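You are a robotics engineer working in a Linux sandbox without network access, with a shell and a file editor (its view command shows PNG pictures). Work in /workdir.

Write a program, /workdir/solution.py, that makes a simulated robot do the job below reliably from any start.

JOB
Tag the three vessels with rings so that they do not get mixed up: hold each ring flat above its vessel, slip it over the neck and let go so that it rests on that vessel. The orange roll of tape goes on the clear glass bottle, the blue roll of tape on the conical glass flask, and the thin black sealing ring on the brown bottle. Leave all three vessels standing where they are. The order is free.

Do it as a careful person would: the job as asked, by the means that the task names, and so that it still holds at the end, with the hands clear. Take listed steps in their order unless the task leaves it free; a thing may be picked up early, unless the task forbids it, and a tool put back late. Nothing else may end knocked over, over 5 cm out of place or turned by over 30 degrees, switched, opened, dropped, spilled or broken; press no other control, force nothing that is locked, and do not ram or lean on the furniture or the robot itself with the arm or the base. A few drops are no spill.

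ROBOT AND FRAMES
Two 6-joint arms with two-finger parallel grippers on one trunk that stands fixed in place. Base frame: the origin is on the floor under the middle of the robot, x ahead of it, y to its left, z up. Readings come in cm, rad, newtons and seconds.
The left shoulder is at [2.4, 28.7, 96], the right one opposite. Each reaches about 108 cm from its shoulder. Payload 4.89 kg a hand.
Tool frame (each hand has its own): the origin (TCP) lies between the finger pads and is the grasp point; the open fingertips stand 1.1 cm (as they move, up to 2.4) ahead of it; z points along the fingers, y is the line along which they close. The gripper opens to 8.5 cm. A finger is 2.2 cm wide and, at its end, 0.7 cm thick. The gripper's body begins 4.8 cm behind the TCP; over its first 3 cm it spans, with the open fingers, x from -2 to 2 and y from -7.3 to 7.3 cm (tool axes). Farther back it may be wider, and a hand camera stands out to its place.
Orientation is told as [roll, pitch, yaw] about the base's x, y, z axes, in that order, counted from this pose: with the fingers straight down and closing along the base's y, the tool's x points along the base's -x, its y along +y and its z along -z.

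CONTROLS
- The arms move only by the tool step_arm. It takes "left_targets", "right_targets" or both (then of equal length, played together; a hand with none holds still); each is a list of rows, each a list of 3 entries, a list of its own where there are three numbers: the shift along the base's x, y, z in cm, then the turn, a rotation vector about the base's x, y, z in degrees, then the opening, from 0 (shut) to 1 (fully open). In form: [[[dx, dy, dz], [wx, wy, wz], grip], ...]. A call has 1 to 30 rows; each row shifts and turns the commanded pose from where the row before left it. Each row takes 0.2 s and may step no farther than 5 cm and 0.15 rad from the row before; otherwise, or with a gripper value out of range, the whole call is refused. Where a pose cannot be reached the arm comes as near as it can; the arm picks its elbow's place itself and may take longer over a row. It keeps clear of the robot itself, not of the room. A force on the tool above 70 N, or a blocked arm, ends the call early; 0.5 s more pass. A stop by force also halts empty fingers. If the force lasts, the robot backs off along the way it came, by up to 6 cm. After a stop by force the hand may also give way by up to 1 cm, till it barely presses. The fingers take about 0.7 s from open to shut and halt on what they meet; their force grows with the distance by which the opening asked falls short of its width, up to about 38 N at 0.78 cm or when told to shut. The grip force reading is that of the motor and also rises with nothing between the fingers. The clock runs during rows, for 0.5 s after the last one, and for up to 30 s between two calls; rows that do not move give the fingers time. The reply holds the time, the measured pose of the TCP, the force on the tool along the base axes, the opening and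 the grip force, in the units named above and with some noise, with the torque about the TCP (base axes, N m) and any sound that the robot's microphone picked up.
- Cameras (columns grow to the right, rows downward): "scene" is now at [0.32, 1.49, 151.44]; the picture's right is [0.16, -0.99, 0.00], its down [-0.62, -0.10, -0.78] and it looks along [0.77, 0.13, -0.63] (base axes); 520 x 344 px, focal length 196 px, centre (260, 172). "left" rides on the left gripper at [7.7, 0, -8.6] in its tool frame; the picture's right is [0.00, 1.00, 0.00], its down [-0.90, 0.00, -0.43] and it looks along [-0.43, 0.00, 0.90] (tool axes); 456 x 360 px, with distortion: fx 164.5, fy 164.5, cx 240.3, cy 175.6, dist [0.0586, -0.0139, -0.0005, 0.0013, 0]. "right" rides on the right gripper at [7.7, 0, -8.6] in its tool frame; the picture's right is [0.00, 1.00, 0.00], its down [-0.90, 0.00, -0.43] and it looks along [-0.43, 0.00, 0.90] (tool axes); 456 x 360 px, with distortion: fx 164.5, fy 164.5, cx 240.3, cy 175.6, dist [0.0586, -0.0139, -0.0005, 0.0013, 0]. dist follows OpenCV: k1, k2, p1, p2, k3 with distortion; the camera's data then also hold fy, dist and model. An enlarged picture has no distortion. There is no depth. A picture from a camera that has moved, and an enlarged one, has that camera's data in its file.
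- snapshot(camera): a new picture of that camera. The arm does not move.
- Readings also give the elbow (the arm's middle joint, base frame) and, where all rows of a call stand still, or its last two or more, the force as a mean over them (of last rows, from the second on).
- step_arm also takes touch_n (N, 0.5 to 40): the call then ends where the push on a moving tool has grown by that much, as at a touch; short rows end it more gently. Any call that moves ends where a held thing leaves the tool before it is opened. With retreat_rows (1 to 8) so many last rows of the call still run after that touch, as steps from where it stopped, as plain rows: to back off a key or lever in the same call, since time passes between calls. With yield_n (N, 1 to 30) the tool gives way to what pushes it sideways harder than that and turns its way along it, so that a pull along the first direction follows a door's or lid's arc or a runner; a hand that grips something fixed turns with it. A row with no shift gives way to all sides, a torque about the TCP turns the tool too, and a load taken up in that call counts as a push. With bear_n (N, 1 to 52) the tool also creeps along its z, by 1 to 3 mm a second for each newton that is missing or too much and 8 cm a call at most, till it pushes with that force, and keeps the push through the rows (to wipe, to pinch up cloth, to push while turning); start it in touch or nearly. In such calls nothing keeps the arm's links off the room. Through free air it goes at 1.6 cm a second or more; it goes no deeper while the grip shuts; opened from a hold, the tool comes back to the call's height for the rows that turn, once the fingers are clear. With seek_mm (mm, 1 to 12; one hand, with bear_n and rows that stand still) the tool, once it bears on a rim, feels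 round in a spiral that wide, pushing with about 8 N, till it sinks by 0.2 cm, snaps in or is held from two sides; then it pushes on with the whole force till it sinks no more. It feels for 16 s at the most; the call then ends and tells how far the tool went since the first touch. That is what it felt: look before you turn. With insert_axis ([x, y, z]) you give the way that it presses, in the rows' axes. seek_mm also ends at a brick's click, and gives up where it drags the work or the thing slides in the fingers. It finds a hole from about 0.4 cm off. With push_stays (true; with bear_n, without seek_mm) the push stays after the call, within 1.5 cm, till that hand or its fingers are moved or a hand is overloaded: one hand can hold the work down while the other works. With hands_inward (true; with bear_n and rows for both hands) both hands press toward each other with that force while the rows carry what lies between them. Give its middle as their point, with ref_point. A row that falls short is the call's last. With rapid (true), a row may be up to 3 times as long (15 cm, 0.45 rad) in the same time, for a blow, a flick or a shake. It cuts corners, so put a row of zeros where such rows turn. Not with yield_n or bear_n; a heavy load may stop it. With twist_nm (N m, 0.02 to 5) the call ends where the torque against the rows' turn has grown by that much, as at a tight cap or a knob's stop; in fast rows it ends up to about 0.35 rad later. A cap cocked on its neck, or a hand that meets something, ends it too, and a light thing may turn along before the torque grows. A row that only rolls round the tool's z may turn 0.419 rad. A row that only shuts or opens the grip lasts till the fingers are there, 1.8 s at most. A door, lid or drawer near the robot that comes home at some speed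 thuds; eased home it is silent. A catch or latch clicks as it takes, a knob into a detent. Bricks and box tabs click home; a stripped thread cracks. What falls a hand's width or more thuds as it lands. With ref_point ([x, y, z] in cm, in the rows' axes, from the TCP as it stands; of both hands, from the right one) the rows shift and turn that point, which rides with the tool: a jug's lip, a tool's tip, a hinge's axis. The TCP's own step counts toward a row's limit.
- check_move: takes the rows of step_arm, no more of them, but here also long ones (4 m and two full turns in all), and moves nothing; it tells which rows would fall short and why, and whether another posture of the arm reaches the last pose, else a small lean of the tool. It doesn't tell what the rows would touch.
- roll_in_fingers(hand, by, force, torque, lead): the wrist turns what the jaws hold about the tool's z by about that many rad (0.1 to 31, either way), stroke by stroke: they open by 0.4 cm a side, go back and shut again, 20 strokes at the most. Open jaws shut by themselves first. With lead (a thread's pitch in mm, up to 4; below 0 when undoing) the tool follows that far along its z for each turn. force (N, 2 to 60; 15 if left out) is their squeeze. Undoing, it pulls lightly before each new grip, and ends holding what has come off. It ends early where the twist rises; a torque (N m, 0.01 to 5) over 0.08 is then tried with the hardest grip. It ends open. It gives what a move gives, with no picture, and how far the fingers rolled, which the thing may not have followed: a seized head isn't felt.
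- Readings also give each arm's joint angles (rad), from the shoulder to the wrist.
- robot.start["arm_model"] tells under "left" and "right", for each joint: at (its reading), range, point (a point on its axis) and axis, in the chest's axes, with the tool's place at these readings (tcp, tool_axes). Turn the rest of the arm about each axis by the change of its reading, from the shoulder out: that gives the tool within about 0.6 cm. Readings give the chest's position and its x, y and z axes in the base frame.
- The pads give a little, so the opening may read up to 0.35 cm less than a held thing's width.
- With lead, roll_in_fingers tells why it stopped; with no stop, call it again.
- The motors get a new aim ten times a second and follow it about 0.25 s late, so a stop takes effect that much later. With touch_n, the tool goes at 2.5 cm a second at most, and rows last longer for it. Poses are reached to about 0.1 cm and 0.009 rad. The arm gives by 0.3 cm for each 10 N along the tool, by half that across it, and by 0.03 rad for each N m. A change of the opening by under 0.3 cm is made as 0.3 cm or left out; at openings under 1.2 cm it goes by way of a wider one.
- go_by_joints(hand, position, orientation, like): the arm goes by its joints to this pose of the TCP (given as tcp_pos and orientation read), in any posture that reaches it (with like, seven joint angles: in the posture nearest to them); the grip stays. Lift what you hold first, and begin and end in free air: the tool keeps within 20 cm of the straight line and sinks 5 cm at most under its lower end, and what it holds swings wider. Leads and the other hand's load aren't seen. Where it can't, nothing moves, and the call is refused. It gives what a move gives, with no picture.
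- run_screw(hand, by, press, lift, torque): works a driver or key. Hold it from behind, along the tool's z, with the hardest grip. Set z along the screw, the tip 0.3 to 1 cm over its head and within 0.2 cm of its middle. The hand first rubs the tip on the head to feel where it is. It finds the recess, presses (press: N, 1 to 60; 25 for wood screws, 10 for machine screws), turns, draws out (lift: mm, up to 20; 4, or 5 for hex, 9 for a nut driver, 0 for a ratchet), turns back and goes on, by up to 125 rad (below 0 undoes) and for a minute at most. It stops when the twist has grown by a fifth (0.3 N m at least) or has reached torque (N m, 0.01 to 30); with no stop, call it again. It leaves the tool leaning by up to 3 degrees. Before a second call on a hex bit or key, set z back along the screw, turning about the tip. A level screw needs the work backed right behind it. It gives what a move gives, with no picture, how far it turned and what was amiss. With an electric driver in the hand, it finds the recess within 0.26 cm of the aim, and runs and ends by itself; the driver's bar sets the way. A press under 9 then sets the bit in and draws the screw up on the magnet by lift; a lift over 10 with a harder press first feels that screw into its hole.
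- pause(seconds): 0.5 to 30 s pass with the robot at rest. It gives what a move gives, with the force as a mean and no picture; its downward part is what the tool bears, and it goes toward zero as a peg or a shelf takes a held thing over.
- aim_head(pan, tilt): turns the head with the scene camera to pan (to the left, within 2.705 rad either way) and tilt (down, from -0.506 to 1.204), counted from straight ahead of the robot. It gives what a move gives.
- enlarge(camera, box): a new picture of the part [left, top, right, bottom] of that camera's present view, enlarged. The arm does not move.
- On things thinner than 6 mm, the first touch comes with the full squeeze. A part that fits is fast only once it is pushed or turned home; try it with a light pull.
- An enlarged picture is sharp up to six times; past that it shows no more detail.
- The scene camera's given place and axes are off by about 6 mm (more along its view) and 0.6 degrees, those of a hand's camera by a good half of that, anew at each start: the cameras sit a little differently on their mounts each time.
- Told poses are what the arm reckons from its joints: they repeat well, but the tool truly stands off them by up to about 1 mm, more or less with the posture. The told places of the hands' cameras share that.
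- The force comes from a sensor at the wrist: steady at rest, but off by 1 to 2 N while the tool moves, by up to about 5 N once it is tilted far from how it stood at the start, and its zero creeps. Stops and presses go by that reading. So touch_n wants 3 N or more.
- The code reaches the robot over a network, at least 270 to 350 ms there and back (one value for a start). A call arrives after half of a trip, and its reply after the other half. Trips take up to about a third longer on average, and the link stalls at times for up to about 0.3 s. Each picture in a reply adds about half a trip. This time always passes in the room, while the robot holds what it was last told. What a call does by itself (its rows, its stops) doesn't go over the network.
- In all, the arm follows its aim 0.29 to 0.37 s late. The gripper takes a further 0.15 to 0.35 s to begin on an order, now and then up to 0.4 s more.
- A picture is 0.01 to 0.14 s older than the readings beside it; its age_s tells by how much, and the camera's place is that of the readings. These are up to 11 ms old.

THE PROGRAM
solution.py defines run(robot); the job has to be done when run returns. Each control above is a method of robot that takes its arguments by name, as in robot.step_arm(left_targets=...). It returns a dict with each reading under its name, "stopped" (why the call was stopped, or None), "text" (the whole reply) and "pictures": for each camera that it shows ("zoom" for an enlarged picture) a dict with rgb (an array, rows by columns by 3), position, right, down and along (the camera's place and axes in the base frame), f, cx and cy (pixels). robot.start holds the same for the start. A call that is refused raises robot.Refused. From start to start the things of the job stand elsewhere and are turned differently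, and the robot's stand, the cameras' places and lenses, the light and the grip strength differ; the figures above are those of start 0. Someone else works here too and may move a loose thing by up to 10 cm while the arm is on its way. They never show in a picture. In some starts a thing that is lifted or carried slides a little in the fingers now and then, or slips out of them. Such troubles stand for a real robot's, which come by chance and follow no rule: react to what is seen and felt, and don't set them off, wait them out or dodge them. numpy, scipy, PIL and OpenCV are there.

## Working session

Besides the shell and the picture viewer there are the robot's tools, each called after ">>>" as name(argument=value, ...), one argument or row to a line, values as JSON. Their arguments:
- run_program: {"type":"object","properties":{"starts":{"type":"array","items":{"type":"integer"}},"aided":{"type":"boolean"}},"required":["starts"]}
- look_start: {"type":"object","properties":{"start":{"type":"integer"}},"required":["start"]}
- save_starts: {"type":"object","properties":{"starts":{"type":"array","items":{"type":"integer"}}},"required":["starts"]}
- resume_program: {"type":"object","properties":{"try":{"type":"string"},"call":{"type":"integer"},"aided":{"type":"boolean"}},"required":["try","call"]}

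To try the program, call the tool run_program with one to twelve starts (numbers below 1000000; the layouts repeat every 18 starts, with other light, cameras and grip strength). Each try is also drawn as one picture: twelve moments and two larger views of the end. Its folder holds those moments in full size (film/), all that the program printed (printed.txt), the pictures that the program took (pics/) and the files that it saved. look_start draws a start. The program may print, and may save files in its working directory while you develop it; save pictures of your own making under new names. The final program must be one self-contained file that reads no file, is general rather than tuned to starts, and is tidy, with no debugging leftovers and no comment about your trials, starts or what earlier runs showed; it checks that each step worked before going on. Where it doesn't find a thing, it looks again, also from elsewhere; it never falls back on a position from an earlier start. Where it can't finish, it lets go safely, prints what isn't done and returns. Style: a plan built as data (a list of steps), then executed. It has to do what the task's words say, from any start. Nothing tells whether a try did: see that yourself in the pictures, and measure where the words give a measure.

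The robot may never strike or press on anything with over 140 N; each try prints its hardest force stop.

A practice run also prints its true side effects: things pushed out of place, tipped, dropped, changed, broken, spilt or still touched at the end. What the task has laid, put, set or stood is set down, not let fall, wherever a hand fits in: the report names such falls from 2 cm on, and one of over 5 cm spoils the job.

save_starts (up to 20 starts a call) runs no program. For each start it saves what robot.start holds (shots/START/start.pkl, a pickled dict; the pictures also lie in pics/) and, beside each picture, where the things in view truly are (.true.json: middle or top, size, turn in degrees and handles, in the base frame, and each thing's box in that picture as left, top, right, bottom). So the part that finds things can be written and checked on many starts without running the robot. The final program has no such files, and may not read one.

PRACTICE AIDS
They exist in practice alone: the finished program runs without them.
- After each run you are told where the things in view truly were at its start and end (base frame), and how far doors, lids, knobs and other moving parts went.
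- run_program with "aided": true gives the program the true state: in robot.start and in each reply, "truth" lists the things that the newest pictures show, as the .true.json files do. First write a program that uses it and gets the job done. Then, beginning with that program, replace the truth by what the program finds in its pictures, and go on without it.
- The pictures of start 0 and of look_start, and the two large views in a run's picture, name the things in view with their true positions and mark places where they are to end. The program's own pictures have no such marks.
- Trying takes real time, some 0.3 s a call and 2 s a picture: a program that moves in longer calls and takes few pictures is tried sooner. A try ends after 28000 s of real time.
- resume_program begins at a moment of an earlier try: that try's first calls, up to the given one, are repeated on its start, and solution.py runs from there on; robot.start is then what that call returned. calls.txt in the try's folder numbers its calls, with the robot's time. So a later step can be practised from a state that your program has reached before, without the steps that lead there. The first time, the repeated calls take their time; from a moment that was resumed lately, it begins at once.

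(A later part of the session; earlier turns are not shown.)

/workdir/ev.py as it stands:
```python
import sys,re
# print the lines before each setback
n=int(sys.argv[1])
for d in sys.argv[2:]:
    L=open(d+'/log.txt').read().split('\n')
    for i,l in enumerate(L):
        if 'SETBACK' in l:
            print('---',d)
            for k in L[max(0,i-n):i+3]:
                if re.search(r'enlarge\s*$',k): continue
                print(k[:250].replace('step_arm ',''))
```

>>> run_program(
  starts=[42,43,45,46,47,48,49,50,52,53],
  aided=true,
)

```text
start 42: the program ran to its end; ended at 286 s after 147 calls; force stops 0; side effects: none; picture: runs/023_start42/film.png
truly, at the start (base frame, cm): polyimide tape middle [71.7, -13.5, 90.9], turned 129.0 degrees; di water bottle middle [81.5, -33.8, 98.4], turned 83.0 degrees; blue cleanroom tape middle [60.5, 16.5, 90.9], turned -43.0 degrees; conical flask middle [59.2, -11.8, 97.2], turned -145.0 degrees; vacuum centring ring middle [66.2, -30.4, 90.3], turned 153.0 degrees; anisole bottle middle [73.9, 7.1, 97.2], turned -150.0 degrees
truly, at the end (base frame, cm): polyimide tape middle [81.4, -33.9, 104.2], turned 42.0 degrees; di water bottle middle [81.5, -33.8, 98.4], turned 83.0 degrees; blue cleanroom tape middle [59.6, -11.6, 100.8], turned -64.0 degrees; conical flask middle [59.6, -11.6, 97.2], turned -139.0 degrees; vacuum centring ring middle [73.9, 7.0, 102.0], turned -176.0 degrees; anisole bottle middle [73.9, 7.1, 97.2], turned -150.0 degrees
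truly, parts that move: bonder logbook cover turns from 0 (shut) to 175 (open) degrees: -0 at the start, -0 to -0 on the way, -0 at the end; wire bonder bond lever turns from 0 (shut) to 50 (open) degrees: -0 at the start, -0 to -0 on the way, -0 at the end; microscope objective turret turns from 0 (shut) to 240 (open) degrees: 0 at the start, 0 to 0 on the way, 0 at the end

start 43: the program ran to its end; ended at 240 s after 123 calls; force stops 0; side effects: none; picture: runs/023_start43/film.png
truly, at the start (base frame, cm): polyimide tape middle [81.0, -11.7, 90.9], turned -78.0 degrees; di water bottle middle [78.0, -24.1, 98.4], turned 66.0 degrees; blue cleanroom tape middle [59.0, 10.2, 90.9], turned -18.0 degrees; conical flask middle [62.6, -17.0, 97.2], turned -94.0 degrees; vacuum centring ring middle [66.2, -26.8, 90.3], turned -82.0 degrees; anisole bottle middle [73.9, 12.7, 97.2], turned 153.0 degrees
truly, at the end (base frame, cm): polyimide tape middle [77.9, -24.2, 104.2], turned -49.0 degrees; di water bottle middle [78.0, -24.1, 98.4], turned 66.0 degrees; blue cleanroom tape middle [62.7, -17.1, 100.8], turned -45.0 degrees; conical flask middle [62.7, -17.1, 97.2], turned -90.0 degrees; vacuum centring ring middle [74.0, 12.5, 102.0], turned -103.0 degrees; anisole bottle middle [73.9, 12.7, 97.2], turned 153.0 degrees
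truly, parts that move: bonder logbook cover turns from 0 (shut) to 175 (open) degrees: -0 at the start, -0 to -0 on the way, -0 at the end; wire bonder bond lever turns from 0 (shut) to 50 (open) degrees: -0 at the start, -0 to -0 on the way, -0 at the end; wire bonder clamp turns from 0 (shut) to 60 (open) degrees: 0 at the start, 0 to 0 on the way, 0 at the end

start 45: the program ran to its end; ended at 299 s after 142 calls; force stops 0; side effects: none; picture: runs/023_start45/film.png
truly, at the start (base frame, cm): polyimide tape middle [70.6, 12.5, 90.9], turned 128.0 degrees; di water bottle middle [70.0, -37.2, 98.4], turned 22.0 degrees; blue cleanroom tape middle [61.5, 32.9, 90.9], turned -165.0 degrees; conical flask middle [79.2, -25.1, 97.2], turned 81.0 degrees; vacuum centring ring middle [61.9, -21.7, 90.3], turned 105.0 degrees; anisole bottle middle [72.9, 24.9, 97.2], turned -72.0 degrees
truly, at the end (base frame, cm): polyimide tape middle [70.0, -37.1, 104.2], turned 86.0 degrees; di water bottle middle [70.0, -37.2, 98.4], turned 22.0 degrees; blue cleanroom tape middle [79.5, -24.8, 100.8], turned 128.0 degrees; conical flask middle [79.5, -24.8, 97.2], turned 83.0 degrees; vacuum centring ring middle [72.9, 24.8, 102.0], turned 148.0 degrees; anisole bottle middle [72.9, 24.9, 97.2], turned -72.0 degrees
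truly, parts that move: bonder logbook cover turns from 0 (shut) to 175 (open) degrees: -0 at the start, -0 to -0 on the way, -0 at the end; wire bonder bond lever turns from 0 (shut) to 50 (open) degrees: -0 at the start, -0 to -0 on the way, -0 at the end; wire bonder clamp turns from 0 (shut) to 60 (open) degrees: 0 at the start, 0 to 0 on the way, 0 at the end; microscope objective turret turns from 0 (shut) to 240 (open) degrees: 0 at the start, 0 to 0 on the way, 0 at the end

start 46: the program ran to its end; ended at 342 s after 178 calls; force stops 0; side effects: tape n26 tipped; picture: runs/023_start46/film.png
truly, at the start (base frame, cm): polyimide tape middle [65.7, 20.8, 90.9], turned -93.0 degrees; di water bottle middle [70.7, -27.2, 98.4], turned -22.0 degrees; blue cleanroom tape middle [80.9, 21.1, 90.9], turned -127.0 degrees; conical flask middle [75.6, -12.7, 97.2], turned -69.0 degrees; vacuum centring ring middle [81.6, -2.0, 90.3], turned -101.0 degrees; anisole bottle middle [62.7, 6.2, 97.2], turned 61.0 degrees
truly, at the end (base frame, cm): polyimide tape middle [70.8, -27.2, 104.2], turned 124.0 degrees; di water bottle middle [70.7, -27.2, 98.4], turned -21.0 degrees; blue cleanroom tape middle [75.9, -12.4, 100.8], turned -139.0 degrees; conical flask middle [75.9, -12.4, 97.2], turned -65.0 degrees; vacuum centring ring middle [62.7, 6.2, 102.0], turned -83.0 degrees; anisole bottle middle [62.7, 6.2, 97.2], turned 61.0 degrees
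truly, parts that move: wire bonder bond lever turns from 0 (shut) to 50 (open) degrees: -0 at the start, -0 to -0 on the way, -0 at the end; bonder logbook cover turns from 0 (shut) to 175 (open) degrees: -0 at the start, -0 to -0 on the way, -0 at the end; wire bonder clamp turns from 0 (shut) to 60 (open) degrees: 0 at the start, 0 to 0 on the way, 0 at the end; microscope objective turret turns from 0 (shut) to 240 (open) degrees: 0 at the start, 0 to 0 on the way, 0 at the end
Setback with the blue tape: it is no longer where it was.
Setback with the orange tape: it is not in the fingers.

start 47: the program ran to its end; ended at 396 s after 198 calls; force stops 0; side effects: seal n2 tipped; picture: runs/023_start47/film.png
truly, at the start (base frame, cm): polyimide tape middle [74.1, -2.1, 90.9], turned -64.0 degrees; di water bottle middle [68.9, -14.9, 98.4], turned -6.0 degrees; blue cleanroom tape middle [68.8, 12.3, 90.9], turned -121.0 degrees; conical flask middle [84.8, -27.9, 97.2], turned -135.0 degrees; vacuum centring ring middle [71.4, -33.5, 90.3], turned -50.0 degrees; anisole bottle middle [85.0, -4.3, 97.2], turned 55.0 degrees
truly, at the end (base frame, cm): polyimide tape middle [68.6, -14.7, 104.2], turned -73.0 degrees; di water bottle middle [68.8, -14.9, 98.4], turned -6.0 degrees; blue cleanroom tape middle [84.7, -27.8, 100.8], turned -146.0 degrees; conical flask middle [84.8, -27.8, 97.2], turned -131.0 degrees; vacuum centring ring middle [84.9, -4.3, 102.0], turned 64.0 degrees; anisole bottle middle [85.0, -4.3, 97.2], turned 55.0 degrees
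truly, parts that move: bonder logbook cover turns from 0 (shut) to 175 (open) degrees: -0 at the start, -0 to -0 on the way, -0 at the end; wire bonder bond lever turns from 0 (shut) to 50 (open) degrees: -0 at the start, -0 to -0 on the way, -0 at the end; microscope objective turret turns from 0 (shut) to 240 (open) degrees: 0 at the start, 0 to 0 on the way, 0 at the end
Setback with the blue tape: it is not in the fingers.
Setback with the sealing ring: it is not in the fingers.
Setback with the blue tape: it is not in the fingers.

start 48: the program ran to its end; ended at 267 s after 139 calls; force stops 0; side effects: none; picture: runs/023_start48/film.png
truly, at the start (base frame, cm): polyimide tape middle [63.2, 15.1, 90.9], turned 94.0 degrees; di water bottle middle [85.9, -32.8, 98.4], turned -142.0 degrees; blue cleanroom tape middle [79.8, 17.2, 90.9], turned 85.0 degrees; conical flask middle [85.3, -7.6, 97.2], turned 140.0 degrees; vacuum centring ring middle [74.3, -10.8, 90.3], turned -62.0 degrees; anisole bottle middle [84.3, 28.6, 97.2], turned -130.0 degrees
truly, at the end (base frame, cm): polyimide tape middle [86.0, -32.9, 104.2], turned 54.0 degrees; di water bottle middle [85.9, -32.8, 98.4], turned -142.0 degrees; blue cleanroom tape middle [85.5, -7.5, 100.8], turned 86.0 degrees; conical flask middle [85.5, -7.5, 97.2], turned 145.0 degrees; vacuum centring ring middle [84.4, 28.6, 102.0], turned -25.0 degrees; anisole bottle middle [84.3, 28.6, 97.2], turned -130.0 degrees
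truly, parts that move: wire bonder bond lever turns from 0 (shut) to 50 (open) degrees: -0 at the start, -0 to -0 on the way, -0 at the end; bonder logbook cover turns from 0 (shut) to 175 (open) degrees: -0 at the start, -0 to -0 on the way, -0 at the end; wire bonder clamp turns from 0 (shut) to 60 (open) degrees: 0 at the start, 0 to 0 on the way, 0 at the end; microscope objective turret turns from 0 (shut) to 240 (open) degrees: 0 at the start, 0 to 0 on the way, 0 at the end

start 49: the program ran to its end; ended at 255 s after 144 calls; force stops 0; side effects: none; picture: runs/023_start49/film.png
truly, at the start (base frame, cm): polyimide tape middle [64.3, -7.9, 90.9], turned 80.0 degrees; di water bottle middle [79.8, -20.3, 98.4], turned 155.0 degrees; blue cleanroom tape middle [73.3, 19.3, 90.9], turned -22.0 degrees; conical flask middle [76.9, -7.0, 97.2], turned 161.0 degrees; vacuum centring ring middle [58.1, -34.4, 90.3], turned -126.0 degrees; anisole bottle middle [77.3, 7.2, 97.2], turned -161.0 degrees
truly, at the end (base frame, cm): polyimide tape middle [79.7, -20.2, 104.2], turned 66.0 degrees; di water bottle middle [79.8, -20.3, 98.4], turned 155.0 degrees; blue cleanroom tape middle [76.9, -7.0, 100.8], turned -44.0 degrees; conical flask middle [76.9, -7.0, 97.2], turned 152.0 degrees; vacuum centring ring middle [77.3, 7.3, 102.0], turned -87.0 degrees; anisole bottle middle [77.3, 7.2, 97.2], turned -161.0 degrees
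truly, parts that move: wire bonder bond lever turns from 0 (shut) to 50 (open) degrees: -0 at the start, -0 to -0 on the way, -0 at the end; bonder logbook cover turns from 0 (shut) to 175 (open) degrees: -0 at the start, -0 to -0 on the way, -0 at the end; wire bonder clamp turns from 0 (shut) to 60 (open) degrees: 0 at the start, 0 to 0 on the way, 0 at the end

start 50: the program ran to its end; ended at 247 s after 135 calls; force stops 0; side effects: none; picture: runs/023_start50/film.png
truly, at the start (base frame, cm): polyimide tape middle [59.5, -16.1, 90.9], turned -136.0 degrees; di water bottle middle [80.7, -36.1, 98.4], turned -155.0 degrees; blue cleanroom tape middle [77.8, 7.8, 90.9], turned 153.0 degrees; conical flask middle [78.7, -13.9, 97.2], turned -7.0 degrees; vacuum centring ring middle [66.5, -39.0, 90.3], turned 114.0 degrees; anisole bottle middle [63.9, -3.9, 97.2], turned -132.0 degrees
truly, at the end (base frame, cm): polyimide tape middle [80.7, -36.0, 104.2], turned -157.0 degrees; di water bottle middle [80.7, -36.1, 98.4], turned -155.0 degrees; blue cleanroom tape middle [78.9, -14.0, 100.8], turned 134.0 degrees; conical flask middle [78.9, -14.0, 97.2], turned -2.0 degrees; vacuum centring ring middle [63.8, -3.8, 102.0], turned 148.0 degrees; anisole bottle middle [63.9, -3.9, 97.2], turned -131.0 degrees
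truly, parts that move: bonder logbook cover turns from 0 (shut) to 175 (open) degrees: -0 at the start, -0 to -0 on the way, -0 at the end; wire bonder bond lever turns from 0 (shut) to 50 (open) degrees: -0 at the start, -0 to -0 on the way, -0 at the end; wire bonder clamp turns from 0 (shut) to 60 (open) degrees: 0 at the start, 0 to 0 on the way, 0 at the end; microscope objective turret turns from 0 (shut) to 240 (open) degrees: 0 at the start, 0 to 0 on the way, 0 at the end

start 52: the program ran to its end; ended at 277 s after 138 calls; force stops 0; side effects: none; picture: runs/023_start52/film.png
truly, at the start (base frame, cm): polyimide tape middle [58.3, -0.6, 90.9], turned 77.0 degrees; di water bottle middle [70.4, -32.2, 98.4], turned -81.0 degrees; blue cleanroom tape middle [64.8, 17.3, 90.9], turned -81.0 degrees; conical flask middle [80.2, -2.7, 97.2], turned 57.0 degrees; vacuum centring ring middle [61.9, -19.7, 90.3], turned -30.0 degrees; anisole bottle middle [78.6, 12.9, 97.2], turned 156.0 degrees
truly, at the end (base frame, cm): polyimide tape middle [70.5, -32.2, 104.2], turned 52.0 degrees; di water bottle middle [70.4, -32.2, 98.4], turned -81.0 degrees; blue cleanroom tape middle [80.3, -2.6, 100.9], turned -104.0 degrees; conical flask middle [80.3, -2.6, 97.2], turned 63.0 degrees; vacuum centring ring middle [78.6, 12.9, 102.0], turned -4.0 degrees; anisole bottle middle [78.6, 12.9, 97.2], turned 156.0 degrees
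truly, parts that move: bonder logbook cover turns from 0 (shut) to 175 (open) degrees: -0 at the start, -0 to -0 on the way, -0 at the end; wire bonder bond lever turns from 0 (shut) to 50 (open) degrees: -0 at the start, -0 to -0 on the way, -0 at the end; microscope objective turret turns from 0 (shut) to 240 (open) degrees: 0 at the start, 0 to 0 on the way, 0 at the end; wire bonder clamp turns from 0 (shut) to 60 (open) degrees: 0 at the start, 0 to 0 on the way, 0 at the end

start 53: the program ran to its end; ended at 354 s after 184 calls; force stops 0; side effects: seal n2 tipped; seal n2 on the floor; seal n2 was dropped, not set down; picture: runs/023_start53/film.png
truly, at the start (base frame, cm): polyimide tape middle [65.7, -9.9, 90.9], turned 70.0 degrees; di water bottle middle [72.7, -21.8, 98.4], turned -162.0 degrees; blue cleanroom tape middle [63.4, 24.1, 90.9], turned 163.0 degrees; conical flask middle [80.6, -6.6, 97.2], turned 56.0 degrees; vacuum centring ring middle [58.8, -21.2, 90.3], turned 80.0 degrees; anisole bottle middle [60.1, 11.1, 97.2], turned 64.0 degrees
truly, at the end (base frame, cm): polyimide tape middle [72.6, -21.8, 104.2], turned 49.0 degrees; di water bottle middle [72.7, -21.8, 98.4], turned -162.0 degrees; blue cleanroom tape middle [80.6, -6.7, 100.9], turned 144.0 degrees; conical flask middle [80.6, -6.7, 97.2], turned 56.0 degrees; vacuum centring ring middle [45.7, -55.4, 0.3], turned -117.0 degrees; anisole bottle middle [60.1, 11.1, 97.2], turned 64.0 degrees
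truly, parts that move: bonder logbook cover turns from 0 (shut) to 175 (open) degrees: -0 at the start, -0 to -0 on the way, -0 at the end; wire bonder bond lever turns from 0 (shut) to 50 (open) degrees: -0 at the start, -0 to -0 on the way, -0 at the end; microscope objective turret turns from 0 (shut) to 240 (open) degrees: 0 at the start, 0 to 0 on the way, 0 at the end
Setback with the orange tape: it is not in the fingers.
Setback with the sealing ring: it is not in the fingers.
Not done: the sealing ring is not on the brown bottle.
```

```bash
cd /workdir && python3 ev.py 5 runs/023_start46 runs/023_start47 runs/023_start53 | cut -c1-230; cat grips.py
```

```text
--- runs/023_start46
  35.2 C15 l4 [80.53, 21.6, 98.43] [0.002, 0.696, 2.567] F[0.8, -0.6, -1.5] g8.51 | blu 88.1 16 90.9 -127 0  
  35.2 N shift [0.52 0.18 0.18]
  35.2 N near blue tape [81.30 22.55] 0.00 [0.50 1.10]
  35.2 N SETBACK blue tape it is no longer where it was
  37.6 C18 pause   
  39.0 C19 l2 [80.53, 21.6, 98.44] [0.002, 0.696, 2.567] F[0.7, -0.7, -1.8] g8.51   
--- runs/023_start46
  85.5 C39 r10 [65.48, 20.68, 92.36] [-0.004, 0.696, -2.991] F[-0.2, 1.7, -0.3] g8.51   
  85.5 N near orange tape [65.84 20.81] 0.93 [0.05 0.05]
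  87.8 C41 r2 [65.48, 20.68, 92.37] [-0.004, 0.696, -2.991] F[0.1, 1.5, 0.2] g6.63 | org 65.7 20.7 91 -94 0  
  90.6 C42 r10 [65.45, 20.69, 111.29] [-0.004, 0.696, -2.991] F[-0.3, 1.8, -1.5] g5.24 | org 64.9 12.9 91.1 83 178 STOP stopped in row 10 (right hand): the held thing left the tool; the commanded pose is now the measured one 
  90.6 N SETBACK orange tape it is not in the fingers
  91.9 C43 pause   
  93.9 C44 r2 [65.45, 20.69, 111.3] [-0.004, 0.696, -2.991] F[-0.3, 2.1, -1.8] g8.51   
--- runs/023_start47
  48.5 C19 r10 [68.68, 12.45, 92.35] [0.003, 0.696, -3.077] F[0.0, 1.1, -0.7] g8.53   
  48.5 N near blue tape [68.93 12.33] 0.86 [-0.10 -0.10]
  50.8 C21 r2 [68.68, 12.45, 92.4] [0.002, 0.696, -3.077] F[0.8, 1.3, 0.2] g6.64 | blu 68.8 12.5 91 -119 0  
  52.4 C22 r10 [68.7, 12.47, 101.0] [0.002, 0.696, -3.079] F[0.1, 1.2, -1.1] g5.25 | blu 68.8 12.7 90.9 -123 0 STOP stopped in row 5 (right hand): the held thing left the tool; the commanded pose is now the measured one 
  52.4 N SETBACK blue tape it is not in the fingers
  53.7 C23 pause   
  55.5 C24 r2 [68.7, 12.47, 100.98] [0.002, 0.696, -3.079] F[0.1, 0.9, -1.3] g8.53   
--- runs/023_start47
 169.8 N near sealing ring [71.53 -33.32] 0.90 [0.05 0.05]
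 172.3 C87 r2 [71.12, -33.6, 92.41] [-0.003, 0.698, -2.62] F[0.4, 1.6, 2.0] g5.25 | seal 71.3 -33.4 90.4 -37 0  
 175.1 C88 r10 [71.11, -33.56, 111.35] [-0.007, 0.697, -2.621] F[0.1, 1.8, -0.7] g5.13 | seal 71.4 -33.5 103.6 -33 10  
 175.9 C89 r10 [71.45, -32.86, 111.35] [-0.005, 0.696, -2.613] F[-0.3, 2.1, -0.5] g4.23 | seal 71.4 -37.5 90.4 52 180 STOP stopped in row 1 (right hand): the held thing left the tool; the commanded pose is now the measured one 
 175.9 N SETBACK sealing ring it is not in the fingers
 177.2 C90 pause   
 179.1 C91 r2 [71.42, -32.83, 111.37] [-0.007, 0.696, -2.613] F[-0.9, 1.7, -0.3] g8.47   
--- runs/023_start47
 220.8 C109 r10 [68.68, 12.79, 92.35] [0.004, 0.698, -3.077] F[-0.2, 1.3, -0.1] g8.47   
 220.8 N near blue tape [68.89 12.81] 0.87 [-0.10 0.05]
 222.8 C111 r2 [68.67, 12.79, 92.38] [0.004, 0.698, -3.077] F[-0.1, 1.5, 0.7] g6.67 | blu 68.8 12.8 91 -122 0  
 224.7 C112 r10 [68.66, 12.77, 102.38] [0.003, 0.696, -3.077] F[-0.1, 0.5, -0.7] g5.28 | blu 68.8 12.9 90.9 -116 0 STOP stopped in row 6 (right hand): the held thing left the tool; the commanded pose is now the measured one 
 224.7 N SETBACK blue tape it is not in the fingers
 226.0 C113 pause   
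 227.8 C114 r2 [68.69, 12.78, 102.39] [0.003, 0.696, -3.077] F[0.1, 0.7, -0.4] g8.53   
--- runs/023_start53
 126.2 C59 r10 [65.45, -9.85, 92.36] [0.0, 0.691, 2.97] F[-1.1, 0.8, 0.9] g8.52   
 126.2 N near orange tape [65.88 -9.99] 0.93 [0.05 -0.10]
 128.7 C61 r2 [65.45, -9.85, 92.38] [0.0, 0.693, 2.969] F[-1.6, 1.2, 1.5] g6.68 | org 65.7 -9.9 91 70 0  
 130.6 C62 r10 [65.5, -9.85, 101.39] [0.0, 0.691, 2.971] F[-1.1, 1.1, -0.1] g5.24 | org 64.6 -12.6 90.9 69 0 STOP stopped in row 5 (right hand): the held thing left the tool; the commanded pose is now the measured one 
 130.6 N SETBACK orange tape it is not in the fingers
 132.0 C63 pause   
 134.1 C64 r2 [65.49, -9.85, 101.39] [0.0, 0.691, 2.971] F[-1.2, 1.2, -0.2] g8.52   
--- runs/023_start53
 176.9 C82 r6 [58.63, -21.45, 92.36] [0.006, 0.698, -2.445] F[-0.6, 3.6, 1.0] g8.52   
 176.9 N near sealing ring [58.83 -21.13] 0.91 [-0.10 0.05]
 179.7 C84 r2 [58.62, -21.45, 92.39] [0.006, 0.698, -2.445] F[-0.9, 3.8, 1.9] g5.17 | seal 58.9 -21.2 90.4 96 0  
 182.7 C85 r10 [58.56, -21.45, 110.9] [0.004, 0.697, -2.445] F[-0.5, 3.3, 1.3] g4.23 | seal 46.8 -25.8 54.4 78 97 STOP stopped in row 10 (right hand): the held thing left the tool; the commanded pose is now the measured one 
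 182.7 N SETBACK sealing ring it is not in the fingers
 184.2 C86 pause | seal 45.7 -55.4 0.3 -117 180  
 186.9 C87 r2 [58.57, -21.45, 110.92] [0.005, 0.696, -2.445] F[-0.3, 3.4, 1.0] g8.52   
import sys,re
for d in sys.argv[1:]:
    L=open(d+'/log.txt').read().split('\n'); out=[]; prev=8.5; cur=None; ring=None
    for l in L:
        m=re.search(r'N near (\w+)',l)
        if m: ring=m[1][:3]
        m=re.search(r'step_arm (\w)\d+ .* g(\d\.\d+)',l)
        if m:
            g=float(m[2])
            if prev>8 and g<8: cur=[ring,m[1],g,g,None]; out.append(cur)
            if g<8 and g>4.5: cur[3]=g
            if 'left the tool' in l: cur[4]='DROP'
            prev=g
        m=re.search(r'N gauge (.*)',l)
        if m and cur[4] is None: cur[4]=m[1]
    print(d[-7:],' | '.join('%s %s %.2f>%.2f %s'%tuple(c) for c in out))
    print('    ',' '.join(re.findall(r'N shift (.*)','\n'.join(L))), re.findall(r'RIM (.*)','\n'.join(L)), re.findall(r'TRIAL \((\w+).*?\) (\w+)','\n'.join(L)))
```

View /workdir/runs/023_start53/film.png

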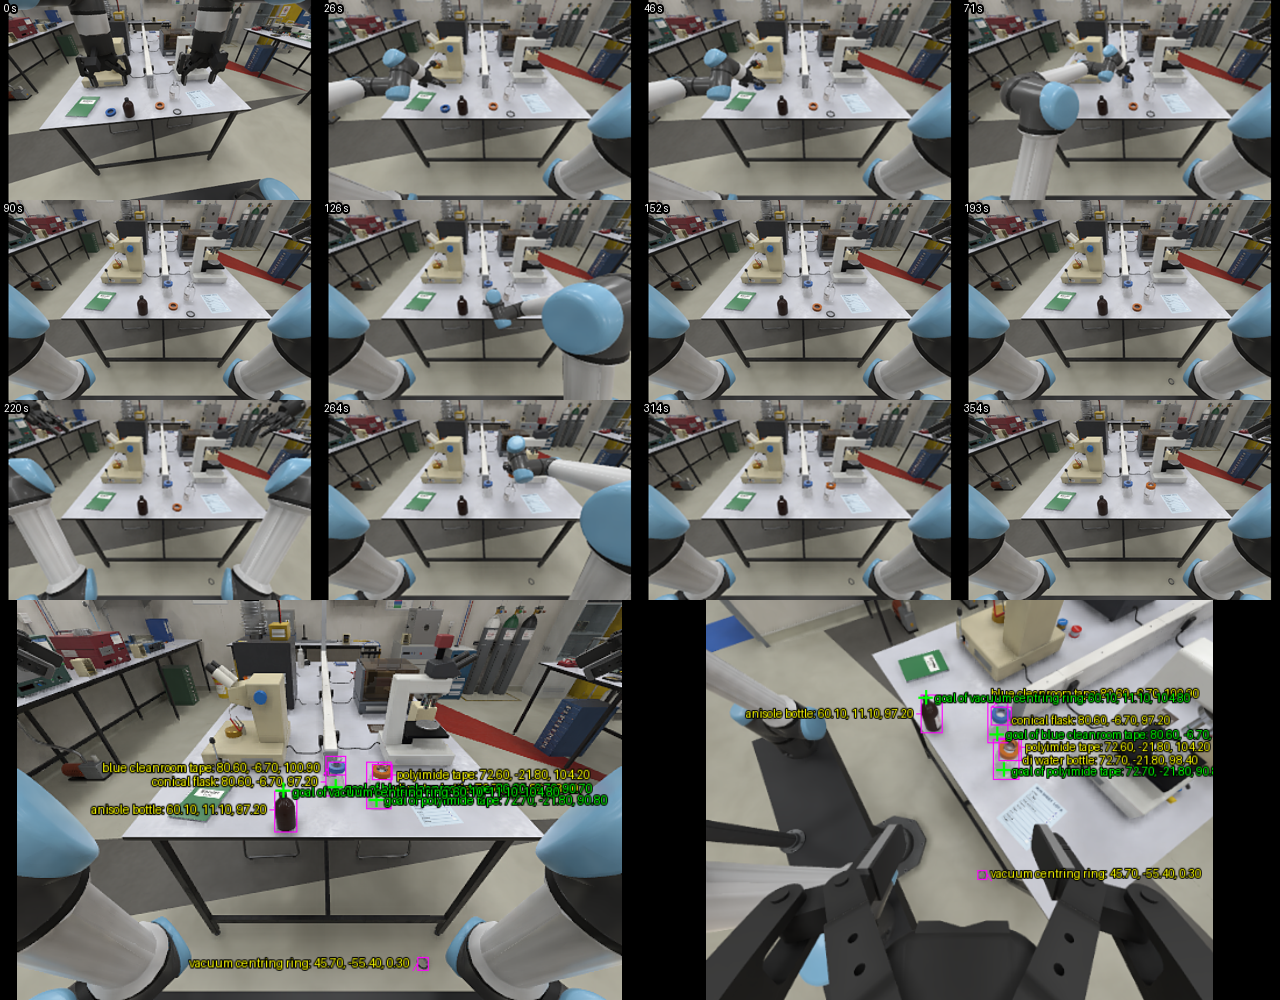

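```bash
cd /workdir && python3 grips.py runs/023_* runs/019_* | cut -c1-330; grep -h "left the tool" runs/0{12,13,14,15,16,17,18,19,20,23}*/log.txt | sed 's/STOP.*row \([0-9]*\).*/row \1/' | cut -c1-170
```

```text
start42 blu l 6.39>6.27 [-1.52 0.01 2.29] [-2.11 0.35] | ora r 6.56>6.56 [-1.50 -0.01 2.23] [0.30 -0.85] | sea r 5.12>5.12 [-1.31 0.00 2.35] [0.00 0.00]
     [0.42 0.22 0.06] [0.56 -0.30 -0.08] ['-0.21', '-0.21'] [('conical', 'fail'), ('conical', 'fail'), ('conical', 'PASS'), ('clear', 'PASS')]
start43 blu r 6.79>6.79 [-1.39 0.02 2.35] [-0.11 -0.01] | ora r 6.41>6.41 [-1.53 0.05 2.07] [0.36 0.80] | sea r 5.25>5.25 [-0.52 -0.14 3.08] [0.00 0.00]
     [0.82 -0.14 0.10] ['-0.32', '-0.37'] [('conical', 'PASS'), ('clear', 'PASS')]
start45 blu r 6.39>6.35 [-1.47 0.03 2.14] [0.19 0.13] | ora r 6.51>6.51 [-1.34 -0.01 2.15] [-0.05 -0.09] | sea l 5.21>5.21 [-1.23 -0.02 2.26] [0.00 0.00]
     [-0.12 -0.28 0.16] [-0.04 0.04 0.46] ['-0.19', '-0.23'] [('conical', 'fail'), ('conical', 'PASS'), ('clear', 'PASS')]
start46 ora r 6.63>5.24 DROP | sea l 5.87>5.87 [-1.37 0.02 2.35] [0.00 0.00] | blu l 6.80>6.76 [-1.55 0.00 2.16] [0.73 0.99] | ora l 6.76>6.73 [-1.48 -0.01 2.28] [0.26 -0.26]
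     [0.52 0.18 0.18] [0.28 0.34 -0.02] ['-0.25', '-0.31'] [('conical', 'fail'), ('conical', 'PASS'), ('clear', 'PASS')]
start47 blu r 6.64>5.25 DROP | ora l 6.61>6.44 [-1.61 0.02 2.36] [0.07 0.75] | sea r 5.25>5.13 DROP | blu r 6.67>5.28 DROP | sea r 5.25>5.25 [-1.87 0.10 1.75] [0.00 0.00] | blu r 6.47>6.47 [-1.22 -0.08 2.26] [0.40 -0.83]
     [-0.38 0.04 0.32] [0.14 -0.08 0.06] ['-0.35', '-0.17'] [('clear', 'PASS'), ('conical', 'PASS')]
start48 blu r 6.76>6.76 [-1.58 0.00 2.33] [0.41 -0.13] | ora r 6.28>6.28 [-1.44 -0.01 2.32] [0.21 -0.76] | sea l 5.12>5.12 [-1.50 0.01 2.22] [0.00 0.00]
     [-0.02 -0.18 0.22] [0.26 0.34 -0.04] ['-0.42', '-0.39'] [('conical', 'fail'), ('conical', 'PASS'), ('clear', 'PASS')]
start49 blu l 6.65>6.53 [-1.54 -0.01 2.49] [0.99 0.46] | ora r 6.39>6.39 [-1.56 0.04 2.23] [0.46 -0.81] | sea r 5.88>5.88 [-1.43 0.01 2.33] [0.00 0.00]
     [0.06 0.02 0.34] [0.06 -0.32 0.24] ['-0.47', '-0.25'] [('conical', 'fail'), ('conical', 'fail'), ('conical', 'PASS'), ('clear', 'PASS')]
start50 blu l 6.48>6.44 [-1.48 -0.01 2.16] [0.97 0.02] | ora r 6.80>6.80 [-1.40 0.00 2.03] [-0.32 -0.58] | sea r 5.87>5.87 [-1.16 -0.00 2.15] [0.00 0.00]
     [-0.08 0.14 0.70] [0.18 -0.28 0.48] ['-0.22', '-0.05'] [('conical', 'fail'), ('conical', 'PASS'), ('clear', 'PASS')]
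start52 blu r 6.34>6.34 [-1.57 0.04 2.24] [0.42 0.14] | ora r 6.27>6.27 [-1.61 0.01 1.94] [0.52 -0.02] | sea l 5.87>5.87 [-1.19 -0.00 2.23] [0.00 0.00]
     [0.54 -0.44 -0.22] [0.16 0.04 0.16] ['-0.21', '-0.25'] [('conical', 'fail'), ('conical', 'PASS'), ('clear', 'PASS')]
start53 blu l 6.60>6.27 [-1.82 -0.02 2.07] [-1.62 2.89] | ora r 6.68>5.24 DROP | sea r 5.17>5.17 DROP | ora r 6.68>6.32 [-1.64 0.03 2.12] [-1.07 0.19]
     [0.28 0.32 -0.30] [-0.00 0.34 0.02] ['-0.17', '-0.17'] [('conical', 'PASS'), ('clear', 'PASS')]
start36 ora r 6.64>6.64 [-1.58 -0.02 2.21] [-0.06 -0.80] | sea r 5.12>5.12 [-1.38 -0.01 2.20] [0.00 0.00] | blu l 6.36>6.36 [-1.47 -0.02 2.27] [0.70 0.32]
     [0.28 -0.10 0.34] 0.53 [0.18 -0.10 0.64] 0.62 ['-0.30', '-0.22'] [('clear', 'PASS'), ('conical', 'fail'), ('conical', 'PASS')]
start37 blu r 6.73>6.73 [-1.39 -0.01 2.00] [0.01 -0.44] | ora r 6.76>6.76 [-1.30 -0.01 2.10] [-0.10 -1.07] | sea l 5.87>5.87 [-1.18 -0.01 2.23] [0.00 0.00]
     [-0.16 0.14 -0.00] 0.69 [-0.26 0.36 -0.20] 0.70 ['-0.12', '-0.19'] [('conical', 'PASS'), ('clear', 'PASS')]
start38 blu l 6.76>6.76 DROP | ora r 6.35>6.27 [-1.43 0.01 2.20] [-0.21 -1.09] | sea l 5.21>5.17 [-1.49 0.02 2.34] [0.00 0.00] | blu l 6.76>6.76 [-1.47 0.00 2.13] [-0.20 0.24]
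     [-0.18 0.10 -0.04] 0.57 [-0.08 0.08 0.64] 0.61 ['-0.14', '-0.17'] [('clear', 'PASS'), ('conical', 'PASS')]
start39 blu l 6.35>6.35 DROP | ora r 6.77>6.35 [-1.36 -0.03 2.23] [0.78 0.61] | sea r 5.20>5.20 DROP | blu l 6.55>6.55 DROP | sea l 5.17>5.11 None | sea l 5.11>5.11 [-1.54 -0.00 2.70] [0.00 0.00]
     [0.30 -0.00 0.56] 0.68 [0.34 0.14 -0.00] 0.59 ['-0.15'] [('clear', 'PASS')]
start40 blu l 6.48>6.48 DROP | ora r 6.72>6.48 [-1.62 -0.04 2.15] [0.99 -0.52] | sea l 5.24>5.12 [-1.57 0.02 2.14] [0.00 0.00] | blu l 6.56>6.56 DROP | blu l 6.48>6.44 [-1.55 -0.02 2.22] [-0.06 -0.65]
     [0.52 -0.12 -0.60] 0.73 [-0.10 0.30 -0.00] 0.62 ['-0.23', '-0.22'] [('clear', 'PASS'), ('conical', 'PASS')]
start41 blu r 6.27>6.27 [-1.46 0.01 2.30] [-3.40 1.16] | ora r 6.31>6.31 [-1.41 -0.02 2.21] [0.29 -1.10] | sea l 5.21>5.13 [-1.51 0.00 2.45] [0.00 0.00]
     [-0.34 -0.00 0.32] 0.64 [0.30 -0.32 0.64] 0.71 ['-0.25', '-0.25'] [('conical', 'PASS'), ('clear', 'PASS')]
start44 blu l 6.67>6.32 [-1.42 0.02 2.30] [0.39 0.23] | ora r 6.76>6.67 [-1.40 -0.05 1.96] [0.12 -1.01] | sea r 5.27>5.27 [-1.82 0.11 1.70] [0.00 0.00]
     [0.38 -0.08 0.06] 0.67 [0.52 0.34 -0.04] 0.59 ['-0.25', '0.03'] [('conical', 'PASS'), ('clear', 'PASS')]
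start51 ora r 6.40>6.40 [-1.35 0.02 2.16] [0.00 -0.83] | sea r 5.12>5.12 None | sea r 5.24>5.24 [-1.30 -0.04 2.28] [0.00 0.00] | blu l 6.53>6.53 [-1.65 0.04 2.16] [-0.23 0.12]
     [0.34 0.22 -0.12] 0.66 [0.46 -0.12 -0.02] 0.64 ['-0.16', '-0.16'] [('clear', 'PASS'), ('conical', 'PASS')]
  52.4 C22 step_arm l10 [64.91, 12.66, 105.72] [0.004, 0.696, -2.794] F[0.1, 1.4, 1.1] g4.14 | blu 64.6 13.2 90.9 160 0 row 8
  51.1 C22 step_arm l10 [62.93, 20.05, 100.95] [0.004, 0.7, -1.906] F[-2.0, -0.9, -1.9] g2.20 | blu 63 20.1 90.9 -176 0 row 5
 191.6 C94 step_arm r12 [74.45, 19.87, 103.44] [0.0, 0.705, -2.152] F[-0.6, -0.1, 0.0] g2.72 | seal 81 19.2 90.5 -177 178; brn 72.4 24.2 97.2 104 0 row 12
 235.0 C115 step_arm l10 [62.88, 20.26, 111.03] [-0.009, 0.703, 2.668] F[0.1, -2.4, -0.3] g3.67  row 10
  54.3 C22 step_arm l10 [79.93, 22.21, 109.52] [-0.002, 0.693, -2.744] F[0.1, -0.1, -1.7] g2.92 | blu 79.5 24 90.9 136 0 row 10
 255.0 C119 step_arm l10 [79.31, 24.07, 102.88] [-0.002, 0.698, -2.573] F[1.1, 0.6, -1.9] g3.44 | blu 80.3 23.8 90.9 138 0 row 6
 162.7 C97 step_arm l2 [61.59, 28.56, 104.34] [0.0, 0.7, -1.908] F[-1.3, -1.2, -1.9] g6.32 | blu 61.4 29.2 90.9 -178 0 row 2
  85.7 C47 step_arm l2 [80.57, 22.23, 101.38] [-0.002, 0.696, -2.747] F[1.0, 0.2, -1.8] g4.80 | blu 79.2 23.5 91.4 -160 8 row 2
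  87.0 N LIFT 0.60 0 1:g6.44,f37,dz0.0,t0 3:g6.44,f36,dz-0.0,t0 6:g6.44,f36,dz-0.0,t0 9:g4.80,f26,dz-9.1,t0 stopped in row 2 (left hand): the held thing left the tool; 
 106.4 C61 step_arm l2 [79.0, 23.09, 101.42] [-0.002, 0.696, -2.748] F[0.9, 0.3, -1.6] g5.68 | blu 79.1 22.7 91 -158 1 row 2
 170.2 C105 step_arm l2 [78.83, 22.6, 107.38] [0.0, 0.698, -2.746] F[0.9, 0.5, -1.7] g6.36 | blu 79.8 23.8 91.6 147 7 row 2
 282.3 C183 step_arm l4 [80.37, 24.1, 95.55] [0.003, 0.695, -2.744] F[0.9, 0.6, -1.4] g4.60 | blu 79.6 22.6 90.9 118 0 row 4
 240.2 C149 step_arm r2 [70.64, -0.82, 98.38] [-0.002, 0.7, 3.014] F[-0.3, -0.8, 1.3] g5.17 | blu 71.7 -1.9 91 49 0 row 2
  90.6 C42 step_arm r10 [65.45, 20.69, 111.29] [-0.004, 0.696, -2.991] F[-0.3, 1.8, -1.5] g5.24 | org 64.9 12.9 91.1 83 178 row 10
  52.4 C22 step_arm r10 [68.7, 12.47, 101.0] [0.002, 0.696, -3.079] F[0.1, 1.2, -1.1] g5.25 | blu 68.8 12.7 90.9 -123 0 row 5
 175.9 C89 step_arm r10 [71.45, -32.86, 111.35] [-0.005, 0.696, -2.613] F[-0.3, 2.1, -0.5] g4.23 | seal 71.4 -37.5 90.4 52 180 row 1
 224.7 C112 step_arm r10 [68.66, 12.77, 102.38] [0.003, 0.696, -3.077] F[-0.1, 0.5, -0.7] g5.28 | blu 68.8 12.9 90.9 -116 0 row 6
 130.6 C62 step_arm r10 [65.5, -9.85, 101.39] [0.0, 0.691, 2.971] F[-1.1, 1.1, -0.1] g5.24 | org 64.6 -12.6 90.9 69 0 row 5
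 182.7 C85 step_arm r10 [58.56, -21.45, 110.9] [0.004, 0.697, -2.445] F[-0.5, 3.3, 1.3] g4.23 | seal 46.8 -25.8 54.4 78 97 row 10grep: runs/012*/log.txt: No such file or directory
grep: runs/013*/log.txt: No such file or directory
grep: runs/014*/log.txt: No such file or directory
```

```bash
cd /workdir && cat e_resume.py && grep -n "C5[5-9] \|C6[0-4] " runs/019_start44/log.txt | cut -c1-200 && (cat full.py hook.py; echo START=44; cat e_resume.py) > solution.py
```

```text
_init=Arm.__init__
def _init2(self,robot,side):
    now=robot.start; robot.start=pickle.load(open('/workdir/shots/%d/start.pkl'%START,'rb')); _init(self,robot,side); robot.start=now
    self.take(now); self.aim=tcp,axes=self.tcp,self.axes
    heading=np.degrees(np.arctan2(axes[0,1],-axes[1,1]))
    self.stance=Stance((heading-self.bearing(tcp-self.hand*axes[:,2]))%360,np.degrees(np.arcsin(axes[2,0])))
Arm.__init__=_init2
96: 103.9 C55 step_arm l4 [71.8, -11.26, 106.32] [-0.002, 0.7, 2.304] F[-0.6, 0.6, 1.8] g6.32 | blu 71.9 -11.3 105.1 157 11; fla 71.7 -11.2 97.2 168 0  
97: 105.7 C56 step_arm l21 [71.79, -11.26, 106.31] [-0.002, 0.707, 2.304] F[-0.9, 0.2, -1.9] g6.32 | blu 71.8 -11.3 105.1 157 11 STOP stopped in row 5 (left hand): the force on the tool changed by as 
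99: 107.5 C57 step_arm l4 [71.82, -11.24, 106.32] [-0.003, 0.7, 2.374] F[-0.3, 1.2, 2.2] g6.32 | blu 71.9 -11.3 105.1 161 11; fla 71.8 -11.2 97.2 172 0  
100: 109.3 C58 step_arm l21 [71.87, -11.25, 106.31] [-0.002, 0.7, 2.376] F[-1.4, 0.9, -1.9] g6.32 | blu 71.9 -11.3 105.1 160 11; fla 71.8 -11.2 97.3 171 0 STOP stopped in row 5 (left hand): the force 
102: 111.3 C59 step_arm l4 [71.87, -11.26, 106.3] [-0.005, 0.702, 2.304] F[-0.7, 2.2, 1.0] g6.32 | blu 71.9 -11.3 105.1 157 11; fla 71.8 -11.2 97.3 168 0  
103: 113.8 C60 step_arm l2 [71.86, -11.25, 106.3] [-0.007, 0.704, 2.304] F[-2.0, 1.0, -4.0] g8.53 | blu 71.9 -11.3 105.1 156 11; fla 71.8 -11.2 97.2 168 0  
104: 115.8 C61 step_arm l5 [71.78, -11.26, 112.33] [0.002, 0.696, 2.309] F[-1.9, 0.7, -3.7] g8.53   
105: 121.1 C62 step_arm l21 [44.57, 43.48, 142.31] [0.009, 0.799, 2.149] F[-0.6, 0.5, -4.4] g8.53   
106: 122.5 C63 aim_head   
107: 122.5 C64 snapshot   
```

>>> resume_program(
  try="019_start44",
  call=62,
  aided=true,
)

```text
start 44: the program ran to its end; ended at 873 s after 457 calls; force stops 0; side effects: tape n27 tipped; flask tipped; flask was pushed out of place; picture: runs/024_start44/film.png
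truly, at the start (base frame, cm): polyimide tape middle [58.8, -1.5, 90.9], turned 100.0 degrees; di water bottle middle [75.8, -31.4, 98.4], turned -169.0 degrees; blue cleanroom tape middle [66.5, 24.2, 90.9], turned -175.0 degrees; conical flask middle [72.0, -11.5, 97.2], turned 160.0 degrees; vacuum centring ring middle [61.7, -15.3, 90.3], turned -168.0 degrees; anisole bottle middle [61.4, 12.4, 97.2], turned -106.0 degrees; bonder logbook cover middle [72.9, 40.7, 91.0], turned to -0.0 degrees (shut 0.0, open 175.0); bonder logbook middle [73.0, 41.1, 90.5], turned -100.0 degrees
truly, at the end (base frame, cm): 
truly, parts that move: bonder logbook cover turns from 0 (shut) to 175 (open) degrees: -0 at the start, -0 to -0 on the way, -0 at the end; wire bonder bond lever turns from 0 (shut) to 50 (open) degrees: -0 at the start, -0 to -0 on the way, -0 at the end
Setback with the blue tape: the vessel's top does not show through it.
Setback with the blue tape: it is not in the fingers.
Setback with the blue tape: it is not in the fingers.
Setback with the blue tape: the vessel's top does not show through it.
Setback with the blue tape: the vessel's top does not show through it.
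Setback with the blue tape: it is not in the fingers.
Setback with the blue tape: the vessel's top does not show through it.
Not done: the blue tape is not on the conical flask.
Not done: the orange tape is not on the clear bottle.
```

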